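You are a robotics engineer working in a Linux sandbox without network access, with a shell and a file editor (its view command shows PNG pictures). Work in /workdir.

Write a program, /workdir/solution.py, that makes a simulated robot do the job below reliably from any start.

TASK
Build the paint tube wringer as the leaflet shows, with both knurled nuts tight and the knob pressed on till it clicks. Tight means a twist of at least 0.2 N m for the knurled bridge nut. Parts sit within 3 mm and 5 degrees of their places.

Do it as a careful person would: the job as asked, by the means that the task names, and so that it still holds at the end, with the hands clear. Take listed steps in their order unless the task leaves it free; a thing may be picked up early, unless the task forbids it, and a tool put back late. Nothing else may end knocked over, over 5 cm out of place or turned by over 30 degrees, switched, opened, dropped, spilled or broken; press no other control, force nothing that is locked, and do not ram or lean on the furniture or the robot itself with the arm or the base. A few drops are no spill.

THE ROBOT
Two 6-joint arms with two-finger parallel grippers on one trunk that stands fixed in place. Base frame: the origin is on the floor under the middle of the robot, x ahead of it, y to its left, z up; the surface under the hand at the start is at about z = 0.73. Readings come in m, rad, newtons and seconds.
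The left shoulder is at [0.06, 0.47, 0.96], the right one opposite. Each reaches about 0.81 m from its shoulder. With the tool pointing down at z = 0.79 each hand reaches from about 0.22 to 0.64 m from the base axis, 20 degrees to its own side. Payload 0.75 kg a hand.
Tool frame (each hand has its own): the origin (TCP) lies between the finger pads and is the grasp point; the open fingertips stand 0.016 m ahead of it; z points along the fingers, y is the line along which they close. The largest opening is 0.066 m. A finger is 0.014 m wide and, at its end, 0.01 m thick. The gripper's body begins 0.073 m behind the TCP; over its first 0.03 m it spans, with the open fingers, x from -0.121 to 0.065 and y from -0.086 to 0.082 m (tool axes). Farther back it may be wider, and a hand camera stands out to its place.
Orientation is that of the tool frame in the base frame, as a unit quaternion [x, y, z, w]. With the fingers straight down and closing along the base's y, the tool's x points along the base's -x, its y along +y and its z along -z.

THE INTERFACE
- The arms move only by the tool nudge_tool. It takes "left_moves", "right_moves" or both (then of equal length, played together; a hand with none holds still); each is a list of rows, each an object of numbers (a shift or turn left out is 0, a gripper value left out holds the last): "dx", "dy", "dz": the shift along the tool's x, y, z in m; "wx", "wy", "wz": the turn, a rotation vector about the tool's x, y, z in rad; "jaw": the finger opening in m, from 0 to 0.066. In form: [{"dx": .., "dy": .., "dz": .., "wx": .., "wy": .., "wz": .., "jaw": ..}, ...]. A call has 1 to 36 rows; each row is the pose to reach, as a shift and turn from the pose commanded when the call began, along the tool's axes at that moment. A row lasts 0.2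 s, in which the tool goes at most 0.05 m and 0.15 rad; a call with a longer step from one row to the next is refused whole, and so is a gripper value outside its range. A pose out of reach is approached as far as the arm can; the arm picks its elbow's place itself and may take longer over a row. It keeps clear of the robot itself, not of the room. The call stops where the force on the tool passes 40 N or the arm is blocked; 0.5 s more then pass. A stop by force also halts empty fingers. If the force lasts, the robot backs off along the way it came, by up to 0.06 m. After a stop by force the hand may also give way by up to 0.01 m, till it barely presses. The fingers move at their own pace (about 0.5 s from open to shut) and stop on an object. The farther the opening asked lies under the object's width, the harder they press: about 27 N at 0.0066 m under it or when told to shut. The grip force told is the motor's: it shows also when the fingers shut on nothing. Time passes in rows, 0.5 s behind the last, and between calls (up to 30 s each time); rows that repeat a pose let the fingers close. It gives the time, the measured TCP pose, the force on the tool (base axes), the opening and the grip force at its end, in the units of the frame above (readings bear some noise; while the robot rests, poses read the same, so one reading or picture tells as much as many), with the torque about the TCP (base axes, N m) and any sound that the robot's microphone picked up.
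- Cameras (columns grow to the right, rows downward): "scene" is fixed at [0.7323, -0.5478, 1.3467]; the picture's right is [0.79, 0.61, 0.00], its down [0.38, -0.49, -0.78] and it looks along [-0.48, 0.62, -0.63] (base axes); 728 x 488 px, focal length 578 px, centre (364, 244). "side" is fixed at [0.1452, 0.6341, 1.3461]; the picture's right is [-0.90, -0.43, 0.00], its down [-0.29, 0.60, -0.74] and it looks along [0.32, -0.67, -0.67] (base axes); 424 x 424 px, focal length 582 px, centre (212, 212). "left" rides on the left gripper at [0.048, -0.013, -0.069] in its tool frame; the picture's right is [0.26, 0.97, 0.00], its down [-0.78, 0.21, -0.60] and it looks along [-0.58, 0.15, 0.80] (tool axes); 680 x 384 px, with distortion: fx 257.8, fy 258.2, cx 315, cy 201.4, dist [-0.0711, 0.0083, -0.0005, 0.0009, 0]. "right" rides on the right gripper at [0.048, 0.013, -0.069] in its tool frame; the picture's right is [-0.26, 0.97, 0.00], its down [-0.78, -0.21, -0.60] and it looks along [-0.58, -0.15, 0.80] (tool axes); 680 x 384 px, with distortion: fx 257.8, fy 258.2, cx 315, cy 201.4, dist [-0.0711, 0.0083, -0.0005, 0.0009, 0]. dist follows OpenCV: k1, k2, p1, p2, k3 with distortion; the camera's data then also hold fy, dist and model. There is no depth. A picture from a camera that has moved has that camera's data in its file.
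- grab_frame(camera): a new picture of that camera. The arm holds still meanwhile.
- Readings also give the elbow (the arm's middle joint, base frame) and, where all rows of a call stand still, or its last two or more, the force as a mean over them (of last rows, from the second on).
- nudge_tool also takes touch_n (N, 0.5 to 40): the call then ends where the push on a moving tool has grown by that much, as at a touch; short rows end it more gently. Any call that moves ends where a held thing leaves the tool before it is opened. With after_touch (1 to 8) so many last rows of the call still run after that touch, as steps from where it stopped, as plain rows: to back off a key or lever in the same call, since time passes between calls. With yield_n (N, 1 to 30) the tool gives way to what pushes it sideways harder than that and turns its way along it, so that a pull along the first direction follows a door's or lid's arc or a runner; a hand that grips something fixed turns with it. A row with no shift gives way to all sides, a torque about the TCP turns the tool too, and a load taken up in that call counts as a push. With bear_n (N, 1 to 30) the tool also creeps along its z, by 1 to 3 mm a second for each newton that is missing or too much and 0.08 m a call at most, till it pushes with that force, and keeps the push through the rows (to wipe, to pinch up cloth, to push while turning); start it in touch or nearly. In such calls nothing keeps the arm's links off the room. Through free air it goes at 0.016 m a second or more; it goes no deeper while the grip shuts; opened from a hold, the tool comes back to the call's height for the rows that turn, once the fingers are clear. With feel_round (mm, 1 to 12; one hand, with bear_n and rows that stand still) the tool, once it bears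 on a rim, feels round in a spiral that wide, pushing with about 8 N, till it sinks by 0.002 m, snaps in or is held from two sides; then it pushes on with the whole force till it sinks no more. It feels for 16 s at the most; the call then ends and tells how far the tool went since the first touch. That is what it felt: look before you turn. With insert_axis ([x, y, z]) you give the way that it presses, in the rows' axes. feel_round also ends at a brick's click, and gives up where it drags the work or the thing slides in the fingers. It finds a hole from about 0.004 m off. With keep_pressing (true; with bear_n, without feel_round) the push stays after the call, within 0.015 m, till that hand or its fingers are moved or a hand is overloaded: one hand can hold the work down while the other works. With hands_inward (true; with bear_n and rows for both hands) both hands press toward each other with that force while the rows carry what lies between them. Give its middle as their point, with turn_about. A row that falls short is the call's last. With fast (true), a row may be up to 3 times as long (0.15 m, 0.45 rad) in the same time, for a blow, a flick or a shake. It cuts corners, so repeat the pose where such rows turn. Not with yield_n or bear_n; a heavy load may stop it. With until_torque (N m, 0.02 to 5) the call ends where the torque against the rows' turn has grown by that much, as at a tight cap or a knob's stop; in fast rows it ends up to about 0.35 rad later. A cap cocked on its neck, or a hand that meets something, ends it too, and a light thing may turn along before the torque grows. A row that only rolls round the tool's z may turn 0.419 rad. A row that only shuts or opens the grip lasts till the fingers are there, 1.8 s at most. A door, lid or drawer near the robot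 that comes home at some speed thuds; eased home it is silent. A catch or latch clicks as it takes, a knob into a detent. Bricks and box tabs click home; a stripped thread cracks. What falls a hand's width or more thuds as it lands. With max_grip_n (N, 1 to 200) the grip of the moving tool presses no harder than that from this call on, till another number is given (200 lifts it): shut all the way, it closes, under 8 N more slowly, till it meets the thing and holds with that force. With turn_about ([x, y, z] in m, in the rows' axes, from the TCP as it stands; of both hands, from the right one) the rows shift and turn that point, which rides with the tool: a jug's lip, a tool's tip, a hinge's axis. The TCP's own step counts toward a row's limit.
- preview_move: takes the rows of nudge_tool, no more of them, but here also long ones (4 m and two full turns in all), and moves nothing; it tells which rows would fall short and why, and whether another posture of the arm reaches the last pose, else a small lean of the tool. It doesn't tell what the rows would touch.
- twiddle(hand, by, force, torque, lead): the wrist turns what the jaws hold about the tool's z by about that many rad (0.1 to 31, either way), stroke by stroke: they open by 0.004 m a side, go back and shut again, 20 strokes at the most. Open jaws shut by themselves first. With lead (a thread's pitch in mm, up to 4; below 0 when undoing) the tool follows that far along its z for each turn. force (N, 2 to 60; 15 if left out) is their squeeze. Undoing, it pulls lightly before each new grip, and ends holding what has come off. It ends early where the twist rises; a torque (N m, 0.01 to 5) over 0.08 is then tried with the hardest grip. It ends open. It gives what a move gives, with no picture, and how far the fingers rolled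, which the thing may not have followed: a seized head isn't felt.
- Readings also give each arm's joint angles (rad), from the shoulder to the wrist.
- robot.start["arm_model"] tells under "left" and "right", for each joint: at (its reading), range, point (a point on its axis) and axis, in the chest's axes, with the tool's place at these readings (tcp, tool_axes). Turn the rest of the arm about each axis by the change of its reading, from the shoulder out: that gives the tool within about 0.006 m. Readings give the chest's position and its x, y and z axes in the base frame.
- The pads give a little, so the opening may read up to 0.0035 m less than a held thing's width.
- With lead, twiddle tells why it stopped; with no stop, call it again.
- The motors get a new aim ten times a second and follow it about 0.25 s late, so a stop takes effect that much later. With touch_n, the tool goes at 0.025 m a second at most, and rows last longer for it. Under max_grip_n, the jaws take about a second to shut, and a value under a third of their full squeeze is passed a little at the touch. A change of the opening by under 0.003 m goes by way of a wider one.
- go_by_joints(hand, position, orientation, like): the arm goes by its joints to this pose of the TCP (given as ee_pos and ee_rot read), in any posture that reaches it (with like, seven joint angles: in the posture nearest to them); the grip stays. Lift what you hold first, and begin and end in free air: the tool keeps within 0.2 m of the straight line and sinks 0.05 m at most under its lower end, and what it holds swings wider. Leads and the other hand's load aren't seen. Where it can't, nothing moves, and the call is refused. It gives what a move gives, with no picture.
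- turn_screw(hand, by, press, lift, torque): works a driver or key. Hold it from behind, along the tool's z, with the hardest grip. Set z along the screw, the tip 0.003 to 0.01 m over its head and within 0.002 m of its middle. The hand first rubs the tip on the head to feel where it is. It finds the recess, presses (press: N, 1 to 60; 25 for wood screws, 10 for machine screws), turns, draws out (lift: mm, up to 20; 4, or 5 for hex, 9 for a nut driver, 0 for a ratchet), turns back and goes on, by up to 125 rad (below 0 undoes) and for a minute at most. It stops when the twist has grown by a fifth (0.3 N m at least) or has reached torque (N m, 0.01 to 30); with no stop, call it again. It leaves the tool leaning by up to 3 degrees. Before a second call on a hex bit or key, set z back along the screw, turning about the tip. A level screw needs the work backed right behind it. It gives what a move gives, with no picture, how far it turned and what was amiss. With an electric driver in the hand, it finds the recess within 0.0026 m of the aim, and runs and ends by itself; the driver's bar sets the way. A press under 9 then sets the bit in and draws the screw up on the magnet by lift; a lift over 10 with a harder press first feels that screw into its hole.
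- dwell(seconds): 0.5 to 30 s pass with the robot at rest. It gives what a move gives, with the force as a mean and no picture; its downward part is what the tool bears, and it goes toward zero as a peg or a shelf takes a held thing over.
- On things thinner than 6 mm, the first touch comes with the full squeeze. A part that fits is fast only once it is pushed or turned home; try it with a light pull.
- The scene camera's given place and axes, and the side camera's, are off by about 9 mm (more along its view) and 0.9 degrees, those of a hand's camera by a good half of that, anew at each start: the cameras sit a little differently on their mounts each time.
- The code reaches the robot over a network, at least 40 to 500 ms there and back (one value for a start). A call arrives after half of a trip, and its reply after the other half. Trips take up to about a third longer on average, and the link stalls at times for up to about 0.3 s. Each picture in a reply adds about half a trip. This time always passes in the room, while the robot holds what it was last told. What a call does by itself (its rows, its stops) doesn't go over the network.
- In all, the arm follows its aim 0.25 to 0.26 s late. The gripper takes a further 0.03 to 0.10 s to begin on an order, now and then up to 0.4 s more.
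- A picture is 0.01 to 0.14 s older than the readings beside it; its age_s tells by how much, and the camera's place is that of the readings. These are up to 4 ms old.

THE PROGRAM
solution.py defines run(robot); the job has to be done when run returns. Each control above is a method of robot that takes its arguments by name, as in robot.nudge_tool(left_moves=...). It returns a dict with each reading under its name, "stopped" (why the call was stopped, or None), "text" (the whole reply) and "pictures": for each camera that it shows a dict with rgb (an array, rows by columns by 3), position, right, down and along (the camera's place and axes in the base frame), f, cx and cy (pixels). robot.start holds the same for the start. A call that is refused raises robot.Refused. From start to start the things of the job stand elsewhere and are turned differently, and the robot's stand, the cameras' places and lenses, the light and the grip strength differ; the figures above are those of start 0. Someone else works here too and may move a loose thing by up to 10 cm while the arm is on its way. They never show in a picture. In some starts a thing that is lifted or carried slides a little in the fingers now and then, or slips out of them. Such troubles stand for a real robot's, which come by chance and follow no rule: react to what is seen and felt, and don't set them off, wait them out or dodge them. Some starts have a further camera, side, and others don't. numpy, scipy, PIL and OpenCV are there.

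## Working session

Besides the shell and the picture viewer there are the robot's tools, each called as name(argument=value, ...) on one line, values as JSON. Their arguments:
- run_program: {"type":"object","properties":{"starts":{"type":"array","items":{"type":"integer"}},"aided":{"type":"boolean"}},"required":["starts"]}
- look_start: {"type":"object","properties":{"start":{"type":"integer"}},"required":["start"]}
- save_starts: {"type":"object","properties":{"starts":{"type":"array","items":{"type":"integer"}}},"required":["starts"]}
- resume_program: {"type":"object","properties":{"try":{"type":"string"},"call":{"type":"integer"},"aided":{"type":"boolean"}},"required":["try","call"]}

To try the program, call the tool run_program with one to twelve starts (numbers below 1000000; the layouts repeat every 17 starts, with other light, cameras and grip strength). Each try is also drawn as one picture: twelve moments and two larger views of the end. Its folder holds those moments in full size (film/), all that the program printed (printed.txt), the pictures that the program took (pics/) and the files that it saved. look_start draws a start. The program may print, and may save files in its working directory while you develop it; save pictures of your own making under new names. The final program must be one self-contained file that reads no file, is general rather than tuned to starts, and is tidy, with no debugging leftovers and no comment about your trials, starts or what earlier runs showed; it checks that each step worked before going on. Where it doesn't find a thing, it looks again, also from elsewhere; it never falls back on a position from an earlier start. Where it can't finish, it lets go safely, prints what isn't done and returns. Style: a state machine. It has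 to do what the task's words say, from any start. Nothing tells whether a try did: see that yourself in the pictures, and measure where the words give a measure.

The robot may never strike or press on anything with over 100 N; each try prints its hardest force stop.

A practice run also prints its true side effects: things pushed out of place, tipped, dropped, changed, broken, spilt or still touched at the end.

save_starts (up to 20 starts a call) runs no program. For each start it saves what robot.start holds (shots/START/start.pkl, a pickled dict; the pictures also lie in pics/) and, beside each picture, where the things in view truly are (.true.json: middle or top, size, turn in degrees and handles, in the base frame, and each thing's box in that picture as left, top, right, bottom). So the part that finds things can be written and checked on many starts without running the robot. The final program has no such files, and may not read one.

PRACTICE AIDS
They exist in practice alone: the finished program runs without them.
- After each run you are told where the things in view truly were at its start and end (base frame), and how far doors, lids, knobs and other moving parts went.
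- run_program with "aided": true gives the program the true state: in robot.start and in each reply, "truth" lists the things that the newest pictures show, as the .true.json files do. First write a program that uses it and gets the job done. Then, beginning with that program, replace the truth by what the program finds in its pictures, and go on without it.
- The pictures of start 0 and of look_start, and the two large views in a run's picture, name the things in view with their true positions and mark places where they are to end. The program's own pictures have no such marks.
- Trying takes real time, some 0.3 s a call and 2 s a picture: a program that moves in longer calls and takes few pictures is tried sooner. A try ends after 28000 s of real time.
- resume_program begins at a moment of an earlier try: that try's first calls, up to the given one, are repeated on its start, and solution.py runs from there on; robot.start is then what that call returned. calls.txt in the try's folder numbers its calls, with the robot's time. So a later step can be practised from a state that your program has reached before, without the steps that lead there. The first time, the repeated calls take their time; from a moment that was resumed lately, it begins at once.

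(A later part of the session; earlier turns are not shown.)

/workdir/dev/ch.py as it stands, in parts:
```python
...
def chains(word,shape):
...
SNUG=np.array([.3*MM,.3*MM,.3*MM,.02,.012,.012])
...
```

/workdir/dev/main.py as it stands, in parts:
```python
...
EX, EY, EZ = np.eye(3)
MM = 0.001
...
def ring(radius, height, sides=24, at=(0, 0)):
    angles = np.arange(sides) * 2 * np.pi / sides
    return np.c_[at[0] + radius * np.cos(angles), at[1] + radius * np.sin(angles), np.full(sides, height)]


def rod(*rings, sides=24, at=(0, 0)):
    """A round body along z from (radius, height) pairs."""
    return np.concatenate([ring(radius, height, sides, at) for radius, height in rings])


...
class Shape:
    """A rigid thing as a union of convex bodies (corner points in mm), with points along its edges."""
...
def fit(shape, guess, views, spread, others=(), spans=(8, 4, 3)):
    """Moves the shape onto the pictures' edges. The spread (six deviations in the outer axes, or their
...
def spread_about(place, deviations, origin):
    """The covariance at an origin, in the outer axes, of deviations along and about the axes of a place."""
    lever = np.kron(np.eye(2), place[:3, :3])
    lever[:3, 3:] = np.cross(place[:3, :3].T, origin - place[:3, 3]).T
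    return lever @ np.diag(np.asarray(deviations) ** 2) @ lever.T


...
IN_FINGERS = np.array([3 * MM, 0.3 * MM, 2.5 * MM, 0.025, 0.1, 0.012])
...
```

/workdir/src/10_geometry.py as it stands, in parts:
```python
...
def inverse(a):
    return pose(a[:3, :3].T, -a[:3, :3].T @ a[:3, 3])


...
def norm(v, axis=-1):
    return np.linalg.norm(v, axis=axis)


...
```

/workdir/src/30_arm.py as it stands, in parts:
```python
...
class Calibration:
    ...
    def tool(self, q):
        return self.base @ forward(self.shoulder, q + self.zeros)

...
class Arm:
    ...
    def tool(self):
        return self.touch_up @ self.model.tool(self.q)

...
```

```bash
cd /workdir && cat src/60_bench*
```

```text
# ---------------------------------------------------------------------------------------------- handling

TOUR = ((0, 0.06, 0.30, 0, 0, 0), (0, 0.06, 0.26, -50, 0, 0), (0, 0.06, 0.22, -100, 0, 0), (0, 0.06, 0.22, -40, 20, 0),
        (0, 0.06, 0.22, -10, 0, 25), (0, 0.06, 0.22, 20, -15, 0), (0, 0.06, 0.22, 60, 0, 0), (0, 0.06, 0.22, 100, 0, -10),
        (0, 0.06, 0.22, 40, 10, -20), (0, 0.06, 0.2, 0, 0, 0))
SWEEP = ((-0.07, 0.2, 0.24, 0), (0.08, 0.2, 0.24, -40), (0, 0.25, 0.24, 60), (0.09, 0.03, 0.24, -150), (0.06, 0, 0.24, 20), (-0.1, 0, 0.24, 90))
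UNKNOWN = Shape([block((-200, 180), (-430, 400), (0, 97))], step=500)
CLEARANCE = 16 * MM
HOVER = 0.045
RELEASE_HEIGHTS = np.array([0, 3, 6, 10]) * MM
FINGERTIPS = np.array([[0, -0.02, 0.01], [0, 0.02, 0.01]])
AT_REST = np.array([4 * MM, 4 * MM, 0.6 * MM, 0.015, 0.015, 0.06])
CAMERA_DOUBT = np.array([1 * MM, 1 * MM, 1 * MM, 0.008, 0.008, 0.008])
FRAME_TOP, FRAME_SEEN, FRAME_SURE = EZ * CHEEK_TOP * MM, 0.4, 0.52
JOGS = np.concatenate([np.diag([3 * MM, 3 * MM, 0, 0, 0, 0.04])[[0, 1, 5]] * sign for sign in (-1, 1)])
IN_FINGERS = np.array([3 * MM, 0.3 * MM, 2.5 * MM, 0.025, 0.1, 0.012])
SLIDES = [np.array([x * MM, 0, z * MM, 0, tip, 0]) for x, z, tip in ((-7, 0, 0), (7, 0, 0), (0, 5, 0), (0, 0, -0.15), (0, 0, 0.15))]


class Part:
    """A thing of the job: where it is, who holds it how, and its seat on the frame.
    It comes to its seat from the side way_in and first meets the frame at the distance entry.
    A fitted part rides with the frame; it is done when its step is."""

    def __init__(self, name, kind, seat=None, way_in=EZ, entry=0.0):
        self.name, self.kind, self.seat, self.way_in, self.entry = name, kind, seat, way_in, entry
        self.place = self.arm = self.held = self.width = None
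        self.match = 1.0
        self.lost, self.fitted, self.done = True, False, False


class Bench:
    """The two arms and all that is known about the things before them."""

    def __init__(self, robot, parts):
        mat = find_mat([View(picture) for picture in robot.start["pictures"].values()])
        self.sounds = []
        self.arms = self.left, self.right = [Arm(robot, side, mat, self.sounds) for side in ("left", "right")]
        self.frame = Part("frame", FRAME_KIND)
        self.parts = parts
        self.things = [self.frame, *parts]
        self.parked, self.mishaps = set(), []

    def solids(self, *without):
        known = [part for part in self.things if not (part.lost or part.fitted and self.frame.lost or part.arm or part in without)]
        return [(ROBOT_SLAB, self.slab), (FIXTURES, np.eye(4))] + [(part.kind.shape, part.place) for part in known]

    @property
    def slab(self):
        base = self.left.model.base
        return pose(rot_z(yaw_of(base)), [*base[:2, 3], -MAT_HEIGHT])

    def terrain(self, *without):
        return Terrain(self.solids(*without) + [(UNKNOWN, np.eye(4))] * any(part.lost for part in self.things), self.mishaps)

    def load_of(self, arm):
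        return next((part for part in self.parts if part.arm is arm), None)

    def put(self, part, place):
        for rider in self.parts if part is self.frame else ():
            if rider.fitted:
                rider.place = place @ inverse(part.place) @ rider.place
        part.place, part.lost = place, False

    def misfit(self, part):
        """How far the part is from its seat: along its way in, aside, and in tilt."""
        place = inverse(self.frame.place) @ part.place
        offset, tilt = (place - part.seat)[:3, 3], angle_between(place[:3, 2], part.seat[:3, 2])
        tilt = min(tilt, np.pi - tilt) if part.kind is BRASS_KIND else tilt
        return offset @ part.way_in, norm(sideways(offset, part.way_in)), tilt

    def way_out(self, part):
        """The shift that takes the part clear of what it rests on or is threaded on."""
        along, aside, _ = self.misfit(part)
        if aside < 10 * MM and -5 * MM < along < part.entry:
            return self.frame.place[:3, :3] @ part.way_in * (part.entry - along + 12 * MM)
        return EZ * 25 * MM

    # ------------------------------------------------------------------ going about

    def outline(self, arm):
        load = self.load_of(arm)
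        points = [PALM, fingers(arm.opening)]
        return np.concatenate(points + [carry(load.held, load.kind.shape.points)] if load else points)

    def travel(self, arm, goal):
        """Takes the hand to a pose, as high over everything as it must and no higher."""
        terrain, points, stops = self.terrain(), self.outline(arm), [arm.tool, goal]
        way, smooth = arm.way_through(stops)
        if not smooth:
            stops[1:1] = [arm.pulled_in(pose(swing(end[:3, 2], -EZ) @ end[:3, :3], end[:3, 3])) for end in stops]
            way, _ = arm.way_through(stops)
        height = max(tool[2, 3] + terrain.rise(carry(tool, points), CLEARANCE) for tool in way)
        corners = [arm.pulled_in(raised(stop, max(0.0, height - stop[2, 3]))) for k, stop in enumerate(stops)
                   if height > stop[2, 3] + MM or 0 < k < len(stops) - 1]
        self.parked.discard(arm)
        arm.move(*corners, goal, speed=0.022 if self.load_of(arm) else 0.032, wait=2)

    def park(self, arm):
        if arm not in self.parked:
            self.travel(arm, arm.model.base @ pose(DOWN, [0.33, 0.45 * arm.outward, 1.0]))
            self.parked.add(arm)

    def other(self, arm):
        return self.right if arm is self.left else self.left

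    def withdraw(self, arm):
        """Backs the hand out of whatever went wrong into free air, and brings its command in order."""
        load, tool = self.load_of(arm), arm.tool
        if load is not None:
            load.place = tool @ load.held
            if not self.holds(load):
                load.arm, load.lost, load = None, True, None
        arm.relax()
        if load is None:
            arm.set_jaws(min(OPEN, arm.opening + RELEASE))
        out = arm.pulled_in(backed(tool, 0.03) if load is None else shifted(tool, self.way_out(load)))
        clear = arm.pulled_in(raised(out, max(0.0, self.terrain().rise(carry(out, self.outline(arm)), CLEARANCE))))
        arm.move(out, clear, speed=0.008, free=False)
        arm.reset_command()

    def vantage(self, arm, target, distance, yaw, lean=(0, 0), slide=0.0):
        """A pose from which the camera sees the target: leaning, or sliding toward the shoulder, till it is in reach."""
        out = unit((target - arm.root) * [1, 1, 0])
        heading = rot_z(np.arctan2(out[1], out[0]))
        terrain, points = self.terrain(), self.outline(arm)
        for k in range(14):
            tilt = np.radians([lean[0] * arm.outward, lean[1] - (0 if slide else 3.5 * k), 0])
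            rot = turn(heading @ tilt) @ heading @ rot_z(np.radians(yaw) * arm.outward) @ DOWN
            camera = pose(rot) @ arm.model.mount
            tool = pose(rot, target - out * slide * k - distance * camera[:3, :3] @ unit([0, -0.3, 1]) - camera[:3, 3])
            tool = raised(tool, max(0.0, terrain.rise(carry(tool, points), CLEARANCE) + 0.01))
            if arm.reaches(tool, 0.578):
                return tool
        return None

    def views_from(self, arm, stations, learn=False):
        views = []
        self.park(self.other(arm))
        for station in stations:
            tool = self.vantage(arm, *station)
            if tool is not None:
                self.travel(arm, tool)
                views.append(arm.look(learn))
        return views

    # ------------------------------------------------------------------ looking

    def calibrate(self, arm):
        """Shows the mat to the hand's camera from many postures, and gives the pictures."""
        stations = [(np.array([x, y * arm.outward, 0]), distance, yaw, lean, 0.02) for x, y, distance, yaw, *lean in TOUR]
        views = self.views_from(arm, stations, learn=True) + self.sweep(arm, learn=True)
        if len(arm.model.sightings) < 8:
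            raise Trouble(f"the {arm.side} camera cannot make out the mat's grid")
        return [view for view in views if view.located]

    def sweep(self, arm, learn=False, twist=0):
        stations = [(np.array([x, y * arm.outward, 0]), distance, yaw + twist) for x, y, distance, yaw in SWEEP]
        return self.views_from(arm, stations, learn)

    def hints(self, part):
        """Where to look first for a part seen before: where that was, and on the way into its seat."""
        hints = [] if part.place is None else [[part.place]]
        if hints and part is not self.frame and norm((part.place - self.frame.place @ part.seat)[:3, 3]) < 0.08:
            hints.append([self.frame.place @ shifted(part.seat, part.way_in * part.entry * share) for share in (0, 0.5, 1)])
        return hints

    def recognise(self, views):
        """Searches the pictures for the things that are lost. True if none is left."""
        for part in self.things:
            if part.lost and (part is self.frame or not self.frame.lost):
                alike = [other for other in self.things if other.lost and other.kind is part.kind]
                hints = [hint for other in alike for hint in self.hints(other)]
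                for other, (place, score) in zip(alike, search(part.kind, views, self.solids(), len(alike), hints, self.slab[0, 3] + ROBOT_FRONT)):
                    self.put(other, place)
                    LOG("found", other.name, place, score)
        return not any(part.lost for part in self.things)

    def find_lost(self, views=()):
        """Searches these pictures, then looks all over the table, again and again from other sides."""
        views, twists = list(views), [0, 45, -45]
        while not (views and self.recognise(views[-32:])):
            if not twists:
                raise Trouble("cannot find the " + " and the ".join(part.name for part in self.things if part.lost))
            twist = twists.pop(0)
            views += [view for arm in sorted(self.arms, key=lambda arm: arm in self.parked) for view in self.sweep(arm, twist=twist)]

    def relocate(self, part, arm):
        """Finds a thing that is no longer where it was: first close by, then all over the table."""
        part.lost = True
        self.find_lost(self.views_from(arm, [(part.place[:3, 3] * [1, 1, 0], 0.25, yaw) for yaw in (-70, 0, 70)]))

    def measure(self, part, view, spread=AT_REST, spans=(10, 6, 3)):
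        """Corrects a lying part's pose from a close picture. Gives the match, or zero if it is not there."""
        place, score = rate(part.kind, part.place, [view], self.solids(part), spread, spans)
        LOG("measure", part.name, gap(place, part.place), score)
        if score < 0.25:
            return 0.0
        part.place = place
        return score

    def measure_frame(self, view, arm):
        """Corrects where the frame stands; where no grid was seen, also the height and lean of the camera."""
        frame, load = self.frame.place, self.load_of(arm)
        others = self.solids(self.frame) + ([(load.kind.shape, view.tool @ load.held)] if load else [])
        spread = np.diag(FLAT ** 2) + spread_about(view.place, CAMERA_DOUBT / (6 if view.located else 1), frame[:3, 3])
        place, score = best_of(fit(FRAME, frame, [view], spread, others, spans) for spans in ((5, 3), (14, 9, 5, 3)))
        if score < FRAME_SURE:
            place, score = best_of([(place, score), *(fit(FRAME, stepped(frame, jog), [view], spread, others, (9, 5, 3)) for jog in JOGS)])
        LOG("frame", gap(place, frame), score)
        if score < FRAME_SEEN:
            self.frame.lost = True
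            raise Trouble("the frame is not where it was")
        self.put(self.frame, pose(rot_z(yaw_of(place)), carry(place, FRAME_TOP) * [1, 1, 0]))
        fix = self.frame.place @ inverse(place)
        arm.touch_up, view.place, view.tool = fix @ arm.touch_up, fix @ view.place, fix @ view.tool

    @staticmethod
    def holds(part):
        return part.width - 4.5 * MM < part.arm.opening < part.width + 3.5 * MM

    def measure_load(self, part, view):
        """Corrects how the part sits between the fingers; where it matches worse than before, it may have slid far."""
        if not self.holds(part):
            raise Trouble(f"the {part.name} left the fingers")

        def fitted(slide):
            guess = view.tool @ stepped(part.held, slide)
            return fit(part.kind.shape, guess, [view], spread_about(view.tool, IN_FINGERS, guess[:3, 3]), self.solids(), (12, 6, 3))

        place, score = fitted(np.zeros(6))
        if score < 0.8 * part.match:
            place, score = best_of([(place, 1.1 * score), *map(fitted, SLIDES)])
        LOG("load", part.name, gap(inverse(view.tool) @ place, part.held), score, part.arm.opening)
        part.held, part.place, part.match = inverse(view.tool) @ place, place, score

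    # ------------------------------------------------------------------ taking and leaving

    def pick(self, part, choice):
        """Takes a part up. False if it was not where it had been seen."""
        arm, grip = choice.arm, choice.grip
        part.place = choice.tool @ inverse(grip.tool)
        self.mishaps.append(choice.tool)
        self.park(self.other(arm))
        arm.set_jaws(grip.opening)
        self.travel(arm, backed(choice.tool, HOVER))
        if not self.measure(part, arm.look()) or norm((part.place @ grip.tool - choice.tool)[:3, 3]) > 5 * MM:
            self.relocate(part, arm)
            return False
        tool = part.place @ grip.tool
        for distance in (0.02, 0.007, 0.0):
            arm.move(backed(tool, distance), speed=0.008)
        arm.settle(tool, FINGERTIPS, EZ, 1.0 * MM, 1.3 * MM)
        LOG("at grip", part.name, gap(arm.tool, tool), arm.force)
        if norm(gap(arm.tool, tool)[:3]) > 4 * MM:
            raise Trouble(f"the fingers did not get round the {part.name}")
        held = inverse(arm.tool) @ part.place
        arm.set_jaws(0)
        part.arm, part.width, part.match = arm, grip.width, 0.55
        part.held = part.kind.between_jaws(held)
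        arm.move(arm.pulled_in(shifted(tool, self.way_out(part))), speed=0.01)
        self.measure_load(part, arm.look())
        self.mishaps.pop()
        return True

    def let_go(self, part):
        arm = part.arm
        part.place = arm.tool @ part.held
        arm.relax()
        arm.set_jaws(min(OPEN, part.width + RELEASE))
        part.arm = None
        tool = arm.tool
        arm.move(backed(tool, 0.012), backed(tool, HOVER), speed=0.01)

    def lay_down(self, part, puts):
        """Puts the held part on the mat where a hand can best take it on to one of the puts."""
        arm = part.arm
        hold = Choice(0.0, arm, Grip(None, inverse(part.held), part.width, part.width + RELEASE), arm.tool)
        for height in RELEASE_HEIGHTS:
            cost, _, spot, rest = relay(part.kind, part.place, [hold], puts, Terrain(self.solids(), self.mishaps), height=height)
            LOG("lay", part.name, cost, spot)
            if spot is not None:
                break
        else:
            raise Trouble(f"there is no room to lay the {part.name} down")
        self.travel(arm, arm.pulled_in(raised(spot, 0.025) @ inverse(part.held)))
        self.measure_load(part, arm.look())
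        for above in (0.012, 0.004, 0.0):
            arm.move(raised(spot, above) @ inverse(part.held), speed=0.006, free=above > 0)
        LOG("laid", gap(arm.tool @ part.held, spot), arm.force)
        self.let_go(part)
        part.place = shifted(rest, (part.place - spot)[:3, 3] * [1, 1, 0])

    def fetch(self, part, puts):
        """Gets the part into a hand that can fit it, and gives that hand's choice among the puts."""
        if not puts:
            raise Trouble(f"no hand reaches the place of the {part.name}")
        for _ in range(6):
            pick, put = plan(self.arms, part.kind, part.place, puts, self.terrain(part))
            if pick is None:
                raise Trouble(f"no hand can take the {part.name}")
            if self.pick(part, pick):
                if put is not None:
                    return put
                self.lay_down(part, puts)
        raise Trouble(f"could not get hold of the {part.name}")
```

```bash
cd /workdir && cat src/70_job*; cat dev/go.py
```

```text
# ---------------------------------------------------------------------------------------------- the job

THREAD_START, LEAD, FEEL_HEIGHT = 6.3 * MM, 1 * MM / (2 * np.pi), 0.9 * MM
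APPROACH, CAUGHT, SNAP_TRAVEL = 8 * MM, 3.5 * MM, 2.5 * MM
WIGGLES = np.array([2, 3, 4, 4]) * MM
SEATED = np.array([0.8 * MM, 1.5 * MM, 0.6 * MM, 0.01, 0.01, 0.01])
ON_STUD = np.array([0.3 * MM, 0.3 * MM, 3 * MM, 0.005, 0.005, 1e-4])
NUDGES = np.array([[0, 0], [0, 0], [0.8, 0], [-0.8, 0], [0, 0.8], [0, -0.8]]) * MM
TIGHT, ROLL_FRICTION = 0.2, 0.06
KNURL, ASTRAY, SEAT_PLAY = 0.4 * MM, 2.2 * MM, 1.5 * MM
REGRIP_PLAY = np.array([0.9, 1.2, 1.6]) * MM
FIRM_STROKE = np.arange(11) * 0.06
MOST_TURNS, MOST_FIRM_STROKES = 14, 12
MOST_TROUBLES = 12


def kit():
    """The parts in the leaflet's order."""
    def seat(rot, *place):
        return pose(rot, np.array(place) * MM)

    nut_level = CHEEK_TOP + BRIDGE_THICK
    return [Part("steel roller", STEEL_KIND, seat(ALONG_SHAFT, SLOT_X, 0, 38), EZ, 47 * MM),
            Part("brass roller", BRASS_KIND, seat(ALONG_SHAFT, SLOT_X, 0, 59.5), EZ, 26 * MM),
            Part("bridge", BRIDGE_KIND, seat(None, STUD_X - 10, 0, CHEEK_TOP), EZ, (STUD_TOP - CHEEK_TOP) * MM),
            Part("left nut", NUT_KIND, seat(None, STUD_X, STUD_Y, nut_level), EZ, (STUD_TOP - nut_level) * MM),
            Part("right nut", NUT_KIND, seat(None, STUD_X, -STUD_Y, nut_level), EZ, (STUD_TOP - nut_level) * MM),
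            Part("knob", KNOB_KIND, seat(ALONG_SHAFT, SLOT_X, -53.5, 38), -EY, 14.5 * MM)]


class Job:
    """The assembly as a state machine: each state is a method that gives the next state."""

    def __init__(self, robot):
        self.robot, self.parts = robot, kit()
        self.bench = self.part = self.turner = None
        self.calibrated = False
        self.troubles = 0

    def step(self, state):
        try:
            return state()
        except (Trouble, self.robot.Refused, np.linalg.LinAlgError) as trouble:
            print("Trouble:", trouble)
            LOG("TROUBLE", trouble)
            self.troubles += 1
            return self.recover if self.bench and self.troubles < MOST_TROUBLES else self.give_up

    # ------------------------------------------------------------------ states

    def look_round(self):
        bench = self.bench = self.bench or Bench(self.robot, self.parts)
        for arm in bench.arms:
            arm.reset_command()
        views = bench.calibrate(bench.right) + bench.calibrate(bench.left)
        self.calibrated = True
        bench.find_lost(views)
        return self.choose_part

    def choose_part(self):
        self.part = next((part for part in self.parts if not part.done), None)
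        if self.part is None:
            return self.finish
        return {NUT_KIND: self.start_nut, KNOB_KIND: self.press_on}.get(self.part.kind, self.lower_in)

    def lower_in(self):
        bench, part = self.bench, self.part
        if not self.sits(part):
            puts = choices(bench.arms, part.kind, part.kind.fine_grips, self.at(part.seat), bench.terrain(part), EZ)
            self.thread(part, self.take(part, puts), 0.0)
            self.leave(part)
        part.fitted = part.done = True
        return self.choose_part

    def start_nut(self):
        bench, nut = self.bench, self.part
        loose = [part for part in self.parts if part.kind is NUT_KIND and not part.fitted]
        for part, place in zip(loose, sorted((part.place for part in loose), key=self.nut_order)):
            part.place = place
        puts = turning_choices(bench.arms, self.at(nut.seat), bench.terrain(nut))
        if puts and self.sits(nut, nut.entry):
            self.turner = min(puts.values(), key=lambda put: put.total)
            self.reach_for(nut, self.turner)
        else:
            self.turner = bench.fetch(nut, puts)
            self.thread(nut, nut.seat @ pose(rot_z(self.turner.arc[0])), THREAD_START)
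            nut.arm.relax()
            nut.place = self.at(raised(nut.seat, THREAD_START))
        nut.arm, nut.fitted = None, True
        return self.run_nut_down

    def run_nut_down(self):
        """Long strokes, till the fingers slip round the seated nut. Least is the lowest that it may be by now."""
        nut, put = self.part, self.turner
        height = least = self.bench.misfit(nut)[0]
        unseen = 0.0
        LOG("arc", len(put.arc), np.degrees(np.arccos(-put.grip.tool[2, 2])))
        for _ in range(int(MOST_TURNS * 2 * np.pi / np.ptp(put.arc)) + 2):
            turned, slipped, _ = self.stroke(nut, put, put.arc[0] - put.arc, least)
            height, least, unseen = height - LEAD * turned, least - LEAD * turned, unseen + turned
            if unseen > 6 or slipped or least < FEEL_HEIGHT:
                height, unseen = self.nut_height(nut, max(height, 0.0), put.arm), 0.0
                least = min(least, height)
            if slipped and height < SEAT_PLAY:
                return self.tighten_nut
            self.grip_again(nut, put, height, put.arc[0])
        raise Trouble(f"the {nut.name} does not run down its stud")

    def tighten_nut(self):
        """Short, slow strokes with the hardest grip; longer ones would squeeze the fingers off the nut."""
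        nut, put, twists = self.part, self.turner, []
        for _ in range(MOST_FIRM_STROKES):
            self.grip_again(nut, put, 0.0, put.arc.mean() + FIRM_STROKE.mean())
            _, slipped, twist = self.stroke(nut, put, FIRM_STROKE, 0.0, through=True)
            twists += [twist] * slipped
            if self.nut_height(nut, 0.0, put.arm) < SEAT_PLAY and is_tight(twists):
                nut.arm, nut.width, nut.held = put.arm, put.grip.width, inverse(put.arm.tool) @ self.at(nut.seat)
                self.leave(nut)
                nut.done = True
                return self.choose_part
        raise Trouble(f"the {nut.name} does not get tight")

    def press_on(self):
        bench, knob = self.bench, self.part
        if not (self.clicked() and self.sits(knob)):
            way_in = bench.frame.place[:3, :3] @ knob.way_in
            goal = shifted(self.at(knob.seat), way_in * 3 * MM)
            seat = self.take(knob, choices(bench.arms, KNOB_KIND, KNOB_KIND.fine_grips, goal, bench.terrain(knob), way_in))
            bench.travel(knob.arm, knob.arm.pulled_in(self.tool_for(knob, seat, knob.way_in * 0.04 + EZ * 0.08)))
            self.check_both(knob)
            bench.sounds.clear()
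            aim = self.thread(knob, seat, SNAP_TRAVEL)
            while not self.clicked():
                aim -= 1.5 * MM
                if aim < -16 * MM:
                    raise Trouble("the knob did not click")
                self.push(knob, seat, knob.way_in * aim)
                LOG("press", aim * 1e3, self.offset(knob, seat) * 1e3, knob.arm.force)
            self.leave(knob)
            if not self.clicked():
                raise Trouble("the knob came loose again")
        knob.fitted = knob.done = True
        return self.choose_part

    def recover(self):
        """Frees the hands, and finds the frame and every loose part anew."""
        bench = self.bench
        if not self.calibrated:
            return self.look_round
        for arm in bench.arms:
            if arm not in bench.parked:
                bench.withdraw(arm)
            load = bench.load_of(arm)
            if load is not None:
                if bench.frame.lost:
                    bench.relocate(bench.frame, arm)
                bench.lay_down(load, {})
        for part in bench.things:
            part.fitted, part.lost = part.done, not part.done
        bench.find_lost()
        return self.choose_part

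    def give_up(self):
        for arm in self.bench.arms if self.bench else ():
            with suppress(Trouble, self.robot.Refused):
                self.bench.withdraw(arm)
                if self.bench.load_of(arm):
                    self.bench.lay_down(self.bench.load_of(arm), {})
                self.bench.park(arm)
        print("Not done:", ", ".join(part.name for part in self.parts if not part.done) or "clearing the hands")

    def finish(self):
        for arm in self.bench.arms:
            self.bench.park(arm)
        print("The wringer is built.")

    # ------------------------------------------------------------------ putting parts in

    def at(self, seat):
        return self.bench.frame.place @ seat

    def sits(self, part, play=2.8 * MM):
        along, aside, tilt = self.bench.misfit(part)
        return abs(along) < play and aside < 2.8 * MM and tilt < 0.07

    def clicked(self):
        """Whether the knob's catch was last heard to take rather than to let go."""
        heard = [sound for sound in self.bench.sounds if any(word in sound for word in ("snap", "click", "pop"))]
        return bool(heard) and "pop" not in heard[-1]

    def take(self, part, puts):
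        """Fetches the part, and gives its seat turned as suits the hand."""
        frame = self.bench.frame.place
        put = self.bench.fetch(part, puts)
        return pose((inverse(frame) @ put.tool @ inverse(put.grip.shut))[:3, :3], part.seat[:3, 3])

    def tool_for(self, part, seat, offset):
        return self.at(shifted(seat, offset)) @ inverse(part.held)

    def offset(self, part, seat):
        """Where the held part is from its seat, in the frame's axes."""
        return (inverse(self.bench.frame.place) @ part.arm.tool @ part.held)[:3, 3] - seat[:3, 3]

    def check_both(self, part):
        view = part.arm.look()
        self.bench.measure_load(part, view)
        self.bench.measure_frame(view, part.arm)

    def push(self, part, seat, offset):
        part.arm.move(self.tool_for(part, seat, offset), speed=0.004, free=False)

    def slide(self, part, seat, end, nudge):
        """Feeds the part toward its seat in steps, keeping it lined up, till it is at the end or stays behind. Gives the aim reached."""
        arm, way_in, entry = part.arm, part.way_in, part.entry
        axis, guides = self.bench.frame.place[:3, :3] @ way_in, carry(part.held, part.kind.guides)
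        aim, slack, stuck_at, wiggles = entry + APPROACH, 0.0, np.inf, []
        while True:
            distance = self.offset(part, seat) @ way_in
            LOG("slide", aim * 1e3, self.offset(part, seat) * 1e3, arm.force)
            if distance > entry + MM:
                slack = min(distance - aim, 3.5 * MM)
            behind = distance - aim - slack
            if distance < stuck_at - 1.5 * MM:
                stuck_at, wiggles = distance, list(WIGGLES)
            if distance < end + 0.3 * MM or behind > CAUGHT and (distance < end + 1.5 * MM or not wiggles):
                return aim
            if behind > CAUGHT:
                LOG("  wiggle")
                arm.wiggle(wiggles.pop(0))
                aim -= MM
            else:
                close = -MM < distance - entry < 4.5 * MM
                if behind < CAUGHT / 2:
                    arm.settle(self.tool_for(part, seat, way_in * distance + nudge), guides, axis, (0.6 if close else 1.1) * MM, tries=1 + 2 * close)
                aim -= 2 * MM if abs(distance - entry) < 6 * MM or behind > CAUGHT / 2 else 3.5 * MM
            self.push(part, seat, way_in * aim + nudge)

    def thread(self, part, seat, end):
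        """Lines the held part up before its entry and slides it in till it is this far from its seat.
        Tries anew where it catches. Gives the aim reached."""
        arm, way_in, entry = part.arm, part.way_in, part.entry
        self.bench.travel(arm, arm.pulled_in(self.tool_for(part, seat, way_in * (entry + 0.024))))
        for nudge in NUDGES @ np.array([EX, np.cross(way_in, EX)]):
            arm.move(self.tool_for(part, seat, way_in * (entry + APPROACH + 0.005)), speed=0.006)
            self.check_both(part)
            arm.move(self.tool_for(part, seat, way_in * (entry + APPROACH) + nudge), speed=0.004)
            aim = self.slide(part, seat, end, nudge)
            self.check_both(part)
            along, _, tilt = self.bench.misfit(part)
            LOG("threaded", self.offset(part, seat) * 1e3, np.degrees(tilt))
            if along - end < min(2.5 * MM, (entry - end) / 2) and tilt < 0.13:
                return aim
        raise Trouble(f"the {part.name} does not go into its place")

    def leave(self, part):
        """Lets go, and sees that the part sits in its place."""
        bench, arm = self.bench, part.arm
        bench.let_go(part)
        part.place, part.fitted = self.at(part.seat), True
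        view = arm.look()
        bench.measure_frame(view, arm)
        if not bench.measure(part, view, SEATED, (5, 3)) or not self.sits(part):
            raise Trouble(f"the {part.name} does not sit in its place")
        part.place = self.at(part.seat)

    # ------------------------------------------------------------------ nuts

    def nut_order(self, place):
        """A nut that is on the stud already comes first, else the one farther left."""
        return norm((place - self.at(self.part.seat))[:3, 3]) > 15 * MM, -place[1, 3]

    def stroke(self, nut, put, angles, height, through=False):
        """Turns the held nut clockwise about its stud, near its seat step by step. Fingers that slip ride up on the knurl,
        which ends the stroke unless it is to go through. Gives the angle done, whether they slipped, and the most twist felt."""
        arm, axis = put.arm, self.at(nut.seat)
        start = inverse(axis) @ arm.tool
        tools = [axis @ pose(rot_z(-angle), -EZ * min(LEAD * angle, max(height, 0))) @ start for angle in angles]
        done, narrowest, slipped, twist, astray = 0, arm.opening, False, 0.0, False
        while done < len(angles) - 1 and not astray and (through or not slipped):
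            goal = max(done + 1, int((height - LEAD * angles > FEEL_HEIGHT).sum()) - 1)
            arm.swing_round(tools, done, goal, wait=2)
            done, narrowest, twist = goal, min(narrowest, arm.opening), max(twist, arm.torque[2])
            astray = norm(gap(arm.tool, tools[done])[:2]) > ASTRAY
            slipped = bool(slipped or arm.opening > narrowest + KNURL or arm.torque[2] > TIGHT + ROLL_FRICTION)
            LOG("stroke", angles[done], (height - LEAD * angles[done]) * 1e3, gap(arm.tool, tools[done]), arm.opening * 1e3, arm.torque[2], slipped)
        return angles[done], slipped, twist

    def nut_height(self, nut, guess, arm):
        view = arm.look()
        nut.place = self.at(raised(nut.seat, guess))
        self.bench.measure_frame(view, arm)
        if not self.bench.measure(nut, view, ON_STUD):
            raise Trouble(f"the {nut.name} is not on its stud")
        return self.bench.misfit(nut)[0]

    def reach_for(self, nut, put):
        """Brings the open hand down round a nut that is on its stud."""
        bench, arm, height = self.bench, put.arm, self.bench.misfit(nut)[0]
        bench.park(bench.other(arm))
        arm.set_jaws(put.grip.opening)
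        bench.travel(arm, backed(raised(put.tool, height), HOVER))
        height = self.nut_height(nut, height, arm)
        arm.move(backed(self.at(raised(nut.seat, height) @ pose(rot_z(put.arc[0]))) @ put.grip.tool, 0.004), speed=0.008)
        self.grip_again(nut, put, height, put.arc[0])

    def grip_again(self, nut, put, height, angle):
        """Opens, swings to this angle of the arc and takes hold of the nut anew."""
        arm, arc = put.arm, put.arc
        arm.relax()
        arm.set_jaws(put.grip.opening)
        level = raised(self.at(nut.seat), max(1.5 * MM, height - MM))
        here = arc[0] - (arc[0] + 0.3 - yaw_of(inverse(level) @ arm.tool @ inverse(put.grip.tool))) % (2 * np.pi) + 0.3
        tools = [level @ pose(rot_z(a)) @ put.grip.tool for a in np.linspace(here, angle, int(abs(angle - here) / ARC_STEP) + 2)]
        arm.swing_round(tools, 0, len(tools) - 1)
        middle = carry(inverse(put.grip.tool), [NUT_KIND.centre])
        if not any(arm.settle(tools[-1], middle, EZ, within, 2 * within, 3) for within in REGRIP_PLAY):
            raise Trouble(f"the hand cannot get round the {nut.name}")
        arm.set_jaws(0)
        if abs(arm.opening - put.grip.width) > 3 * MM:
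            raise Trouble(f"the {nut.name} is not on its stud")
        arm.relax()


def is_tight(twists):
    """From the most twist felt in each stroke that slipped. It is read at rest, when some of it has eased, so a clear one
    counts soon and a bare one only after more strokes."""
    return any(len(twists) >= count and max(twists) > level for count, level in ((2, TIGHT + 2 * ROLL_FRICTION), (4, TIGHT + ROLL_FRICTION), (7, TIGHT)))


def run(robot):
    job = Job(robot)
    state = job.look_round
    while state:
        state = job.step(state)
import sys; sys.path.insert(0,'/workdir/dev')
import main,harness as H,traceback,numpy as np,time
main.MOST_TROUBLES=5
def drive(robot,job,state,until=None):
    t0=time.time()
    try:
        while state and not (until and until in (state.__name__, job.part and job.part.name)):
            state=job.step(state)
            if state and state.__name__!='choose_part': H.save(robot,job,state.__name__+' '+(job.part.name if job.part else ''))
    except Exception as e:
        main.LOG(traceback.format_exc()); print('FAILED',state.__name__,robot.n,repr(e))
    print('calls',robot.n,'t',robot.clock,'real',int(time.time()-t0),'cpu',int(time.process_time()))
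def resume(robot,run,n,name,until=None):
    robot,job=H.resume(robot,run,n)
    drive(robot,job,getattr(job,name),until)
def whole(robot):
    robot=H.wrap(robot); job=main.Job(robot); drive(robot,job,job.look_round)
```

```bash
cd /workdir && cat dev/ch.py; cat dev/harness.py; cat dev/pl.py; ls runs; du -sh runs
```

```text
# replays the in-hand chain (pick -> first threading check) with another method; offset when seated should be small
from data import *
import main,os,re
def chains(word,shape):
    for r in sorted(glob.glob('/workdir/runs/04[1-9]_*'))+sorted(glob.glob('/workdir/runs/039_start*')):
        run=r.split('/')[-1]
        if not os.path.exists(r+'/fits.pkl') or not os.path.exists(r+'/log.txt'): continue
        F=H.fits(run); cur=None; wig=0
        for l in open(r+'/log.txt'):
            w=l.split()
            if len(w)<2: continue
            if w[1]=='at': cur=[] if word in l else None; wig=0
            if w[1]=='wiggle': wig+=1
            if cur is None: continue
            if w[1]=='load': cur.append(int(w[0]))
            if w[1]=='threaded':
                off=np.array([float(x) for x in re.search(r'\[(.*)\]',l).group(1).split()]); V=[]
                for c in cur:
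                    f=f'{r}/views/{c:04d}.pkl'
                    if not os.path.exists(f): break
                    v=H.load(f); v.fingers=finger_mask(v,v.mount,v.opening); fs=[f for f in F if f[0]==c and f[1]==shape]
                    V.append((v,v.place@inverse(fs[0][5])@fs[0][2],v.place@inverse(fs[0][5])@max(fs,key=lambda f:f[4])[3]))
                else: yield run,V,off,wig
                cur=None
SNUG=np.array([.3*MM,.3*MM,.3*MM,.02,.012,.012])
def new(sh,held,v,gain=1.12):
    g=v.tool@held; sp=spread_about(v.tool,SNUG,g[:3,3]); sp[2,2]+=(2.5*MM)**2
    a=fit(sh,g,[v],sp,(),(12,6,3)); b=fit(sh,g,[v],spread_about(v.tool,IN_FINGERS,g[:3,3]),(),(12,6,3))
    k=b[1]>gain*a[1]; return inverse(v.tool)@(b if k else a)[0],f'{a[1]:.2f}/{b[1]:.2f}'+'*'*int(k)
def test(word,shape,sh):
    for run,V,off,wig in chains(word,shape):
        held=h0=inverse(V[0][0].tool)@V[0][1]; o=[]
        for v,g,p in V: held,t=new(sh,held,v); o.append(t)
        f=lambda h:off+((v.tool@h)-p)[:3,3]*1e3
        print(run[2],run[9:],'w',wig,'old',off,'pick',f(h0),'new',f(held),round(np.degrees(angle_between(held[:3,2],h0[:3,2]))),*o)
if __name__=='__main__':
    def build(r,rt,zb,zc,zt,h): return Shape([rod((r,zb),(r,zc),(rt,zt),sides=32), rod((6.5,0),(6.5,4),sides=16)],[(ring(h,zt,12),EZ),(ring(3.2,0,12),-EZ)],step=1.5)
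    test('nut','NUT',build(13.35,12.85,4.1,13.4,14,3.1))
    for w,s in (('knob','KNOB'),('bridge','BRIDGE'),('steel','STEEL')): print(w); test(w,s,getattr(main,s))
"""dev only: logs views, counts calls, pickles state"""
import pickle, sys, os, time, copy, numpy as np
np.set_printoptions(precision=1,suppress=True,linewidth=190)
import main
class Proxy:
    def __init__(s,robot): s._r=robot; s.start=robot.start; s.Refused=robot.Refused; s.n=0; s.truth=robot.start.get('truth'); s.f=open('replies.txt','a'); s.clock=0
    def __getattr__(s,k):
        if k.startswith('__'): raise AttributeError(k)
        def f(**kw):
            r=getattr(s._r,k)(**kw)
            s.n+=1
            if r.get('truth'): s.truth=r['truth']
            s.clock=r.get('clock',s.clock)
            sides=[x for x in('left','right') if x+'_moves' in kw or kw.get('hand')==x] or ['left','right']
            t=[l for l in r['text'].splitlines() if not l.startswith(('chest','left_elbow','right_elbow','truth','left_ee_rot','right_ee_rot')+tuple(x+'_' for x in('left','right') if x not in sides))]
            print(s.n,k,{a:(b if not a.endswith('moves') else len(b)) for a,b in kw.items()},' | '.join(t),file=s.f,flush=True)
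            odd=[l for l in t if not l.startswith(('left_','right_','clock','taken','left joints','right joints'))]
            if odd: main.LOG('!!',*odd)
            return r
        return f
def consts():
    d={}
    for k,v in vars(main).items():
        if isinstance(v,(main.Shape,main.Kind)): d[id(v)]=k
    return d
class P(pickle.Pickler):
    def persistent_id(s,o): return 'robot' if isinstance(o,Proxy) else s.c.get(id(o))
def dump(o,name):
    with open(name,'wb') as f: p=P(f); p.c=consts(); p.dump(o)
def load(name,robot=None):
    class U(pickle.Unpickler):
        def persistent_load(s,i): return robot if i=='robot' else getattr(main,i)
    with open(name,'rb') as f: return U(f).load()
def log_views(main):
    look=main.Arm.look
    def f(self,*a,**k):
        v=look(self,*a,**k); v.side=self.side; v.call=self.robot.n; v.opening=self.opening; v.truth=self.robot.truth; v.mount=self.model.mount
        w=copy.copy(v); w.__dict__.pop('soft',None); w.fingers=None
        os.makedirs('views',exist_ok=True); dump(w,f'views/{v.call:04d}.pkl')
        if not v.located: main.LOG('(unlocated)')
        return v
    main.Arm.look=f
    send=main.Arm._send
    def h(self,commands,**k):
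        r=send(self,commands,**k)
        with open('moves.pkl','ab') as f: pickle.dump(dict(n=self.robot.n,side=self.side,ok=r,cmd=np.array([main.backward(self.shoulder,c) for c in commands]),q=self.q,force=self.force,torque=self.torque,aim=self.aim,ways=self.ways,lag=self.friction.state.copy(),shoulder=self.shoulder,clock=self.robot.clock),f)
        return r
    main.Arm._send=h
    fit=main.fit
    def g(shape,guess,views,*a,**k):
        r=fit(shape,guess,views,*a,**k)
        if len(views)==1 and hasattr(views[0],'call'):
            with open('fits.pkl','ab') as f: pickle.dump((views[0].call,consts().get(id(shape)),guess,r[0],r[1],views[0].place),f)
        return r
    main.fit=g
def fits(run,name='fits'):
    out=[]
    with open(f'/workdir/runs/{run}/{name}.pkl','rb') as f:
        try:
            while 1: out.append(pickle.load(f))
        except EOFError: return out
def views(run):
    import glob
    return [load(f) for f in sorted(glob.glob(f'/workdir/runs/{run}/views/*.pkl'))]
def fmt(x):
    if isinstance(x,np.ndarray):
        if x.shape==(4,4):
            return f'<{x[0,3]*1e3:.1f},{x[1,3]*1e3:.1f},{x[2,3]*1e3:.1f} y{np.degrees(main.yaw_of(x)):.0f} t{np.degrees(np.arccos(min(1,abs(x[2,2])))):.0f}>'
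        if x.shape==(6,): return '['+' '.join(f'{v*1e3:.1f}' for v in x[:3])+'|'+' '.join(f'{v:.1f}' for v in np.degrees(x[3:]))+']'
        return '['+' '.join(f'{v:.3g}' for v in x.ravel())+']'
    if isinstance(x,(float,np.floating)): return f'{x:.3g}'
    return str(x)
def wrap(robot,n=0,echo=False):
    robot=Proxy(robot); robot.n=n; log_views(main); f=open('log.txt','a')
    def LOG(*a):
        line=f'{robot.n} '+' '.join(map(fmt,a)); print(line,file=f,flush=True)
        if echo: print(line)
    main.LOG=LOG
    return robot
def save(robot,o,tag=''): dump(o,f'state_{robot.n}.pkl'); main.LOG('== state',robot.n,tag,f't={robot.clock}')
def resume(robot,run,n,echo=False):
    robot=wrap(robot,n,echo); return robot,load(f'/workdir/runs/{run}/state_{n}.pkl',robot)
def resume_at(robot,run,state,n):
    """job of a nearby state, arm bookkeeping as it was after call n"""
    robot=wrap(robot,n); job=load(f'/workdir/runs/{run}/state_{state}.pkl',robot)
    for a in job.bench.arms:
        m=[m for m in fits(run,'moves') if m['n']<=n and m['side']==a.side][-1]
        a.note(robot.start); a.command=main.forward(a.shoulder,m['cmd'][-1]); a.aim=m['aim']; a.ways=m['ways']; a.friction.state=m['lag']
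    return robot,job
from data import *
import time
SEATS={'steel':pose(ALONG_SHAFT,[.02,0,.038]),'brass':pose(ALONG_SHAFT,[.02,0,.059]),'bridge':pose(None,[.027,0,.074]),'nutL':pose(None,[.037,.04,.0893]),'nutR':pose(None,[.037,-.04,.0893]),'knob':pose(ALONG_SHAFT,[.02,-.048,.038])}
def world(s):
    T=true_things(s); m=np.array([t for t in layouts.things(s%17) if 'mat' in t['name']][0]['centre']); m[2]=.738
    L,R=H.load('/workdir/dev/arms.pkl')
    for a in (L,R): a.model.base_guess=pose(None,-m); a.model._set(np.zeros(18)); a.touch_up=np.eye(4)
    P={}
    for n,c,t in T:
        tilt=np.radians(t['tilt']); tr=turn([tilt,0,0])
        if n=='black bridge': r=rot_z(np.radians(t['yaw']+90))@rot_y(tilt); P['bridge']=(BRIDGE_KIND,pose(r,c-r@[0,0,.0005]))
        if n=='cream knob': P['knob']=(KNOB_KIND,KNOB_KIND.squared(pose(tr,c-tr@[0,0,.011]+[0,0,.001*(tilt>0)])))
        if 'nut' in n: P['nut1' if 'nut1' not in P else 'nut2']=(NUT_KIND,NUT_KIND.squared(pose(tr,c-tr@[0,0,.007])))
    P['steel']=(STEEL_KIND,pose(ALONG_SHAFT,[-.06,.175,.0145])); P['brass']=(BRASS_KIND,pose(ALONG_SHAFT,[.04,.175,.0145]))
    return L,R,P,[(ROBOT_SLAB,pose(None,-m)),(FIXTURES,np.eye(4))],m
def simulate(L,R,P,fixed,F=np.eye(4)):
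    o=''; ks=sorted(['nut1','nut2'],key=lambda k:-P[k][1][1,3]); cost=[0]
    main.LOG=lambda *a: cost.__setitem__(0,a[1])
    lean=lambda t:np.degrees(angle_between(t[:3,2],-EZ))
    for name,seat in (('steel','steel'),('brass','brass'),('bridge','bridge'),(ks[0],'nutL'),(ks[1],'nutR'),('knob','knob')):
        kind,place=P[name]; T=Terrain(fixed+[(FRAME,F)]+[(k.shape,p) for n,(k,p) in P.items() if n!=name])
        K=[p.seat for p in kit()]; S={'steel':K[0],'brass':K[1],'bridge':K[2],'nutL':K[3],'nutR':K[4],'knob':shifted(K[5],[0,-.003,0])}[seat]
        puts=turning_choices([L,R],S,T) if kind is NUT_KIND else choices([L,R],kind,kind.fine_grips,S,T,-EY if name=='knob' else EZ)
        o+=f' |{seat[:4]}'
        for k in range(4):
            pk,put=plan([L,R],kind,place,puts,T)
            if pk is None: o+=' NONE'; break
            o+=f' {cost[0]:.1f}'*(k==0)+f' {pk.arm.side[0]}{lean(pk.tool):.0f}'+'r'*pk.grip.rough
            if put is not None: o+=f'>{lean(put.tool):.0f}'+(f'a{len(put.arc)}' if kind is NUT_KIND else ''); break
            c,_,_,place=relay(kind,place,[Choice(0,pk.arm,pk.grip,pk.tool)],puts,T)
            o+=f'({place[0,3]*1e3:.0f},{place[1,3]*1e3:.0f})'
        P[name]=(kind,F@S)
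    return o
if __name__=='__main__':
  import main
  for s in eval(sys.argv[1]) if len(sys.argv)>1 else range(17):
    L,R,P,fixed,m=world(s); t0=time.time()
    print(f'{s:2d}',simulate(L,R,P,fixed),f'{time.time()-t0:.0f}s',flush=True)
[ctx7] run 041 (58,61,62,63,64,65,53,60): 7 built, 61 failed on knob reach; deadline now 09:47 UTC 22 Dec
002_start4
003_start4
004_start0
004_start11
004_start13
004_start15
004_start3
004_start5
005_start5
006_start13
006_start3
007_start3
008_start3
009_start3
010_start3
011_start3
012_start3
013_start3
014_start13
015_start13
016_start13
017_start13
018_start3
019_start19
019_start22
019_start24
019_start26
019_start27
019_start29
020_start3
021_start5
022_start5
023_start5
024_start5
025_start5
026_start5
027_start11
027_start5
028_start11
029_start11
030_start11
031_start11
031_start3
031_start5
032_start3
033_start11
034_start11
035_start13
035_start16
035_start3
035_start4
035_start5
035_start8
036_start3
037_start11
038_start11
039_start34
039_start35
039_start39
039_start41
039_start44
039_start45
040_start39
041_start53
041_start58
041_start60
041_start61
041_start62
041_start63
041_start64
041_start65
2.0G	runs
```

```bash
cd /workdir/dev && cat > ch2.py <<'E'
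from ch import *
import ch
def build(r,rt,zb,zc,zt,h,step=2.0): return Shape([rod((r,zb),(r,zc),(rt,zt),sides=32), rod((6.5,0),(6.5,4),sides=16)],[(ring(h,zt,12),EZ),(ring(3.2,0,12),-EZ)],step=step)
C=list(chains('nut','NUT'))
def run(sh,gz,gain):
    out=[];stars=0
    for run,V,off,wig in C:
        held=inverse(V[0][0].tool)@V[0][1]
        for v,g,p in V:
            g=v.tool@held; sp=spread_about(v.tool,SNUG,g[:3,3]); sp[2,2]+=(gz*MM)**2
            a=fit(sh,g,[v],sp,(),(12,6,3)); b=fit(sh,g,[v],spread_about(v.tool,IN_FINGERS,g[:3,3]),(),(12,6,3))
            k=b[1]>gain*a[1]; stars+=k; held=inverse(v.tool)@(b if k else a)[0]
        out.append(off+((v.tool@held)-p)[:3,3]*1e3)
    out=np.array(out); return out,stars
for m in ((13.85,13.15,4,13.2,14,3.2),(13.6,12.9,4,13.2,14,3.1),(13.5,12.9,4,13.2,14,3.1),(13.35,12.85,4.1,13.4,14,3.1)):
    for gz,gain in ((2.5,1.12),(1.2,1.12),(2.5,1.2),(1.2,1.2)):
        o,s=run(build(*m),gz,gain)
        print(m[0],gz,gain,'stars',s,'xy',np.sort(norm(o[:,:2]))[[len(o)//2,-3,-2,-1]],'z',np.sort(o[:,2])[[0,1,len(o)//2,-2,-1]],flush=True)
E
time python3 ch2.py
```

```text
13.85 2.5 1.12 stars 10 xy [0.7 2.1 6.6 6.6] z [ 5.   5.   5.9 10.1 12.1]
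13.85 1.2 1.12 stars 10 xy [0.7 2.1 6.5 6.6] z [ 5.   5.   5.9 10.1 11.8]
13.85 2.5 1.2 stars 3 xy [0.7 2.7 6.6 6.6] z [ 5.5  5.5  6.4 10.1 12.1]
13.85 1.2 1.2 stars 3 xy [0.7 2.7 6.5 6.6] z [ 5.5  5.5  6.4 10.1 11.8]
13.6 2.5 1.12 stars 5 xy [0.7 1.5 6.9 7.1] z [ 5.5  5.8  6.5 11.2 13.5]
13.6 1.2 1.12 stars 5 xy [0.6 1.5 6.8 7.1] z [ 5.5  5.8  6.5 11.2 13.3]
13.6 2.5 1.2 stars 4 xy [0.7 2.5 6.9 7.1] z [ 5.5  5.8  6.6 11.2 13.5]
13.6 1.2 1.2 stars 4 xy [0.7 2.5 6.8 7.1] z [ 5.5  5.8  6.6 11.2 13.3]
13.5 2.5 1.12 stars 5 xy [0.7 1.4 7.  7.2] z [ 5.4  5.6  6.6 11.3 13.7]
13.5 1.2 1.12 stars 6 xy [0.7 2.3 5.6 7.2] z [ 5.4  5.6  6.6 11.3 11.9]
13.5 2.5 1.2 stars 4 xy [0.8 2.4 7.  7.2] z [ 5.4  5.6  6.7 11.3 13.7]
13.5 1.2 1.2 stars 4 xy [0.7 2.3 6.8 7.2] z [ 5.4  5.6  6.6 11.3 13.2]
13.35 2.5 1.12 stars 6 xy [1.  2.5 6.9 7.5] z [ 5.7  6.   6.9 11.9 14. ]
13.35 1.2 1.12 stars 7 xy [1.  2.4 6.8 7.5] z [ 5.7  6.   7.3 11.9 13.5]
13.35 2.5 1.2 stars 4 xy [1.  2.5 6.5 7.5] z [ 5.7  6.   6.9 11.9 12.9]
13.35 1.2 1.2 stars 4 xy [1.  2.4 6.3 7.5] z [ 5.7  6.   6.9 11.9 12.3]
real	0m35.264s
user	0m34.747s
sys	0m0.519s
```

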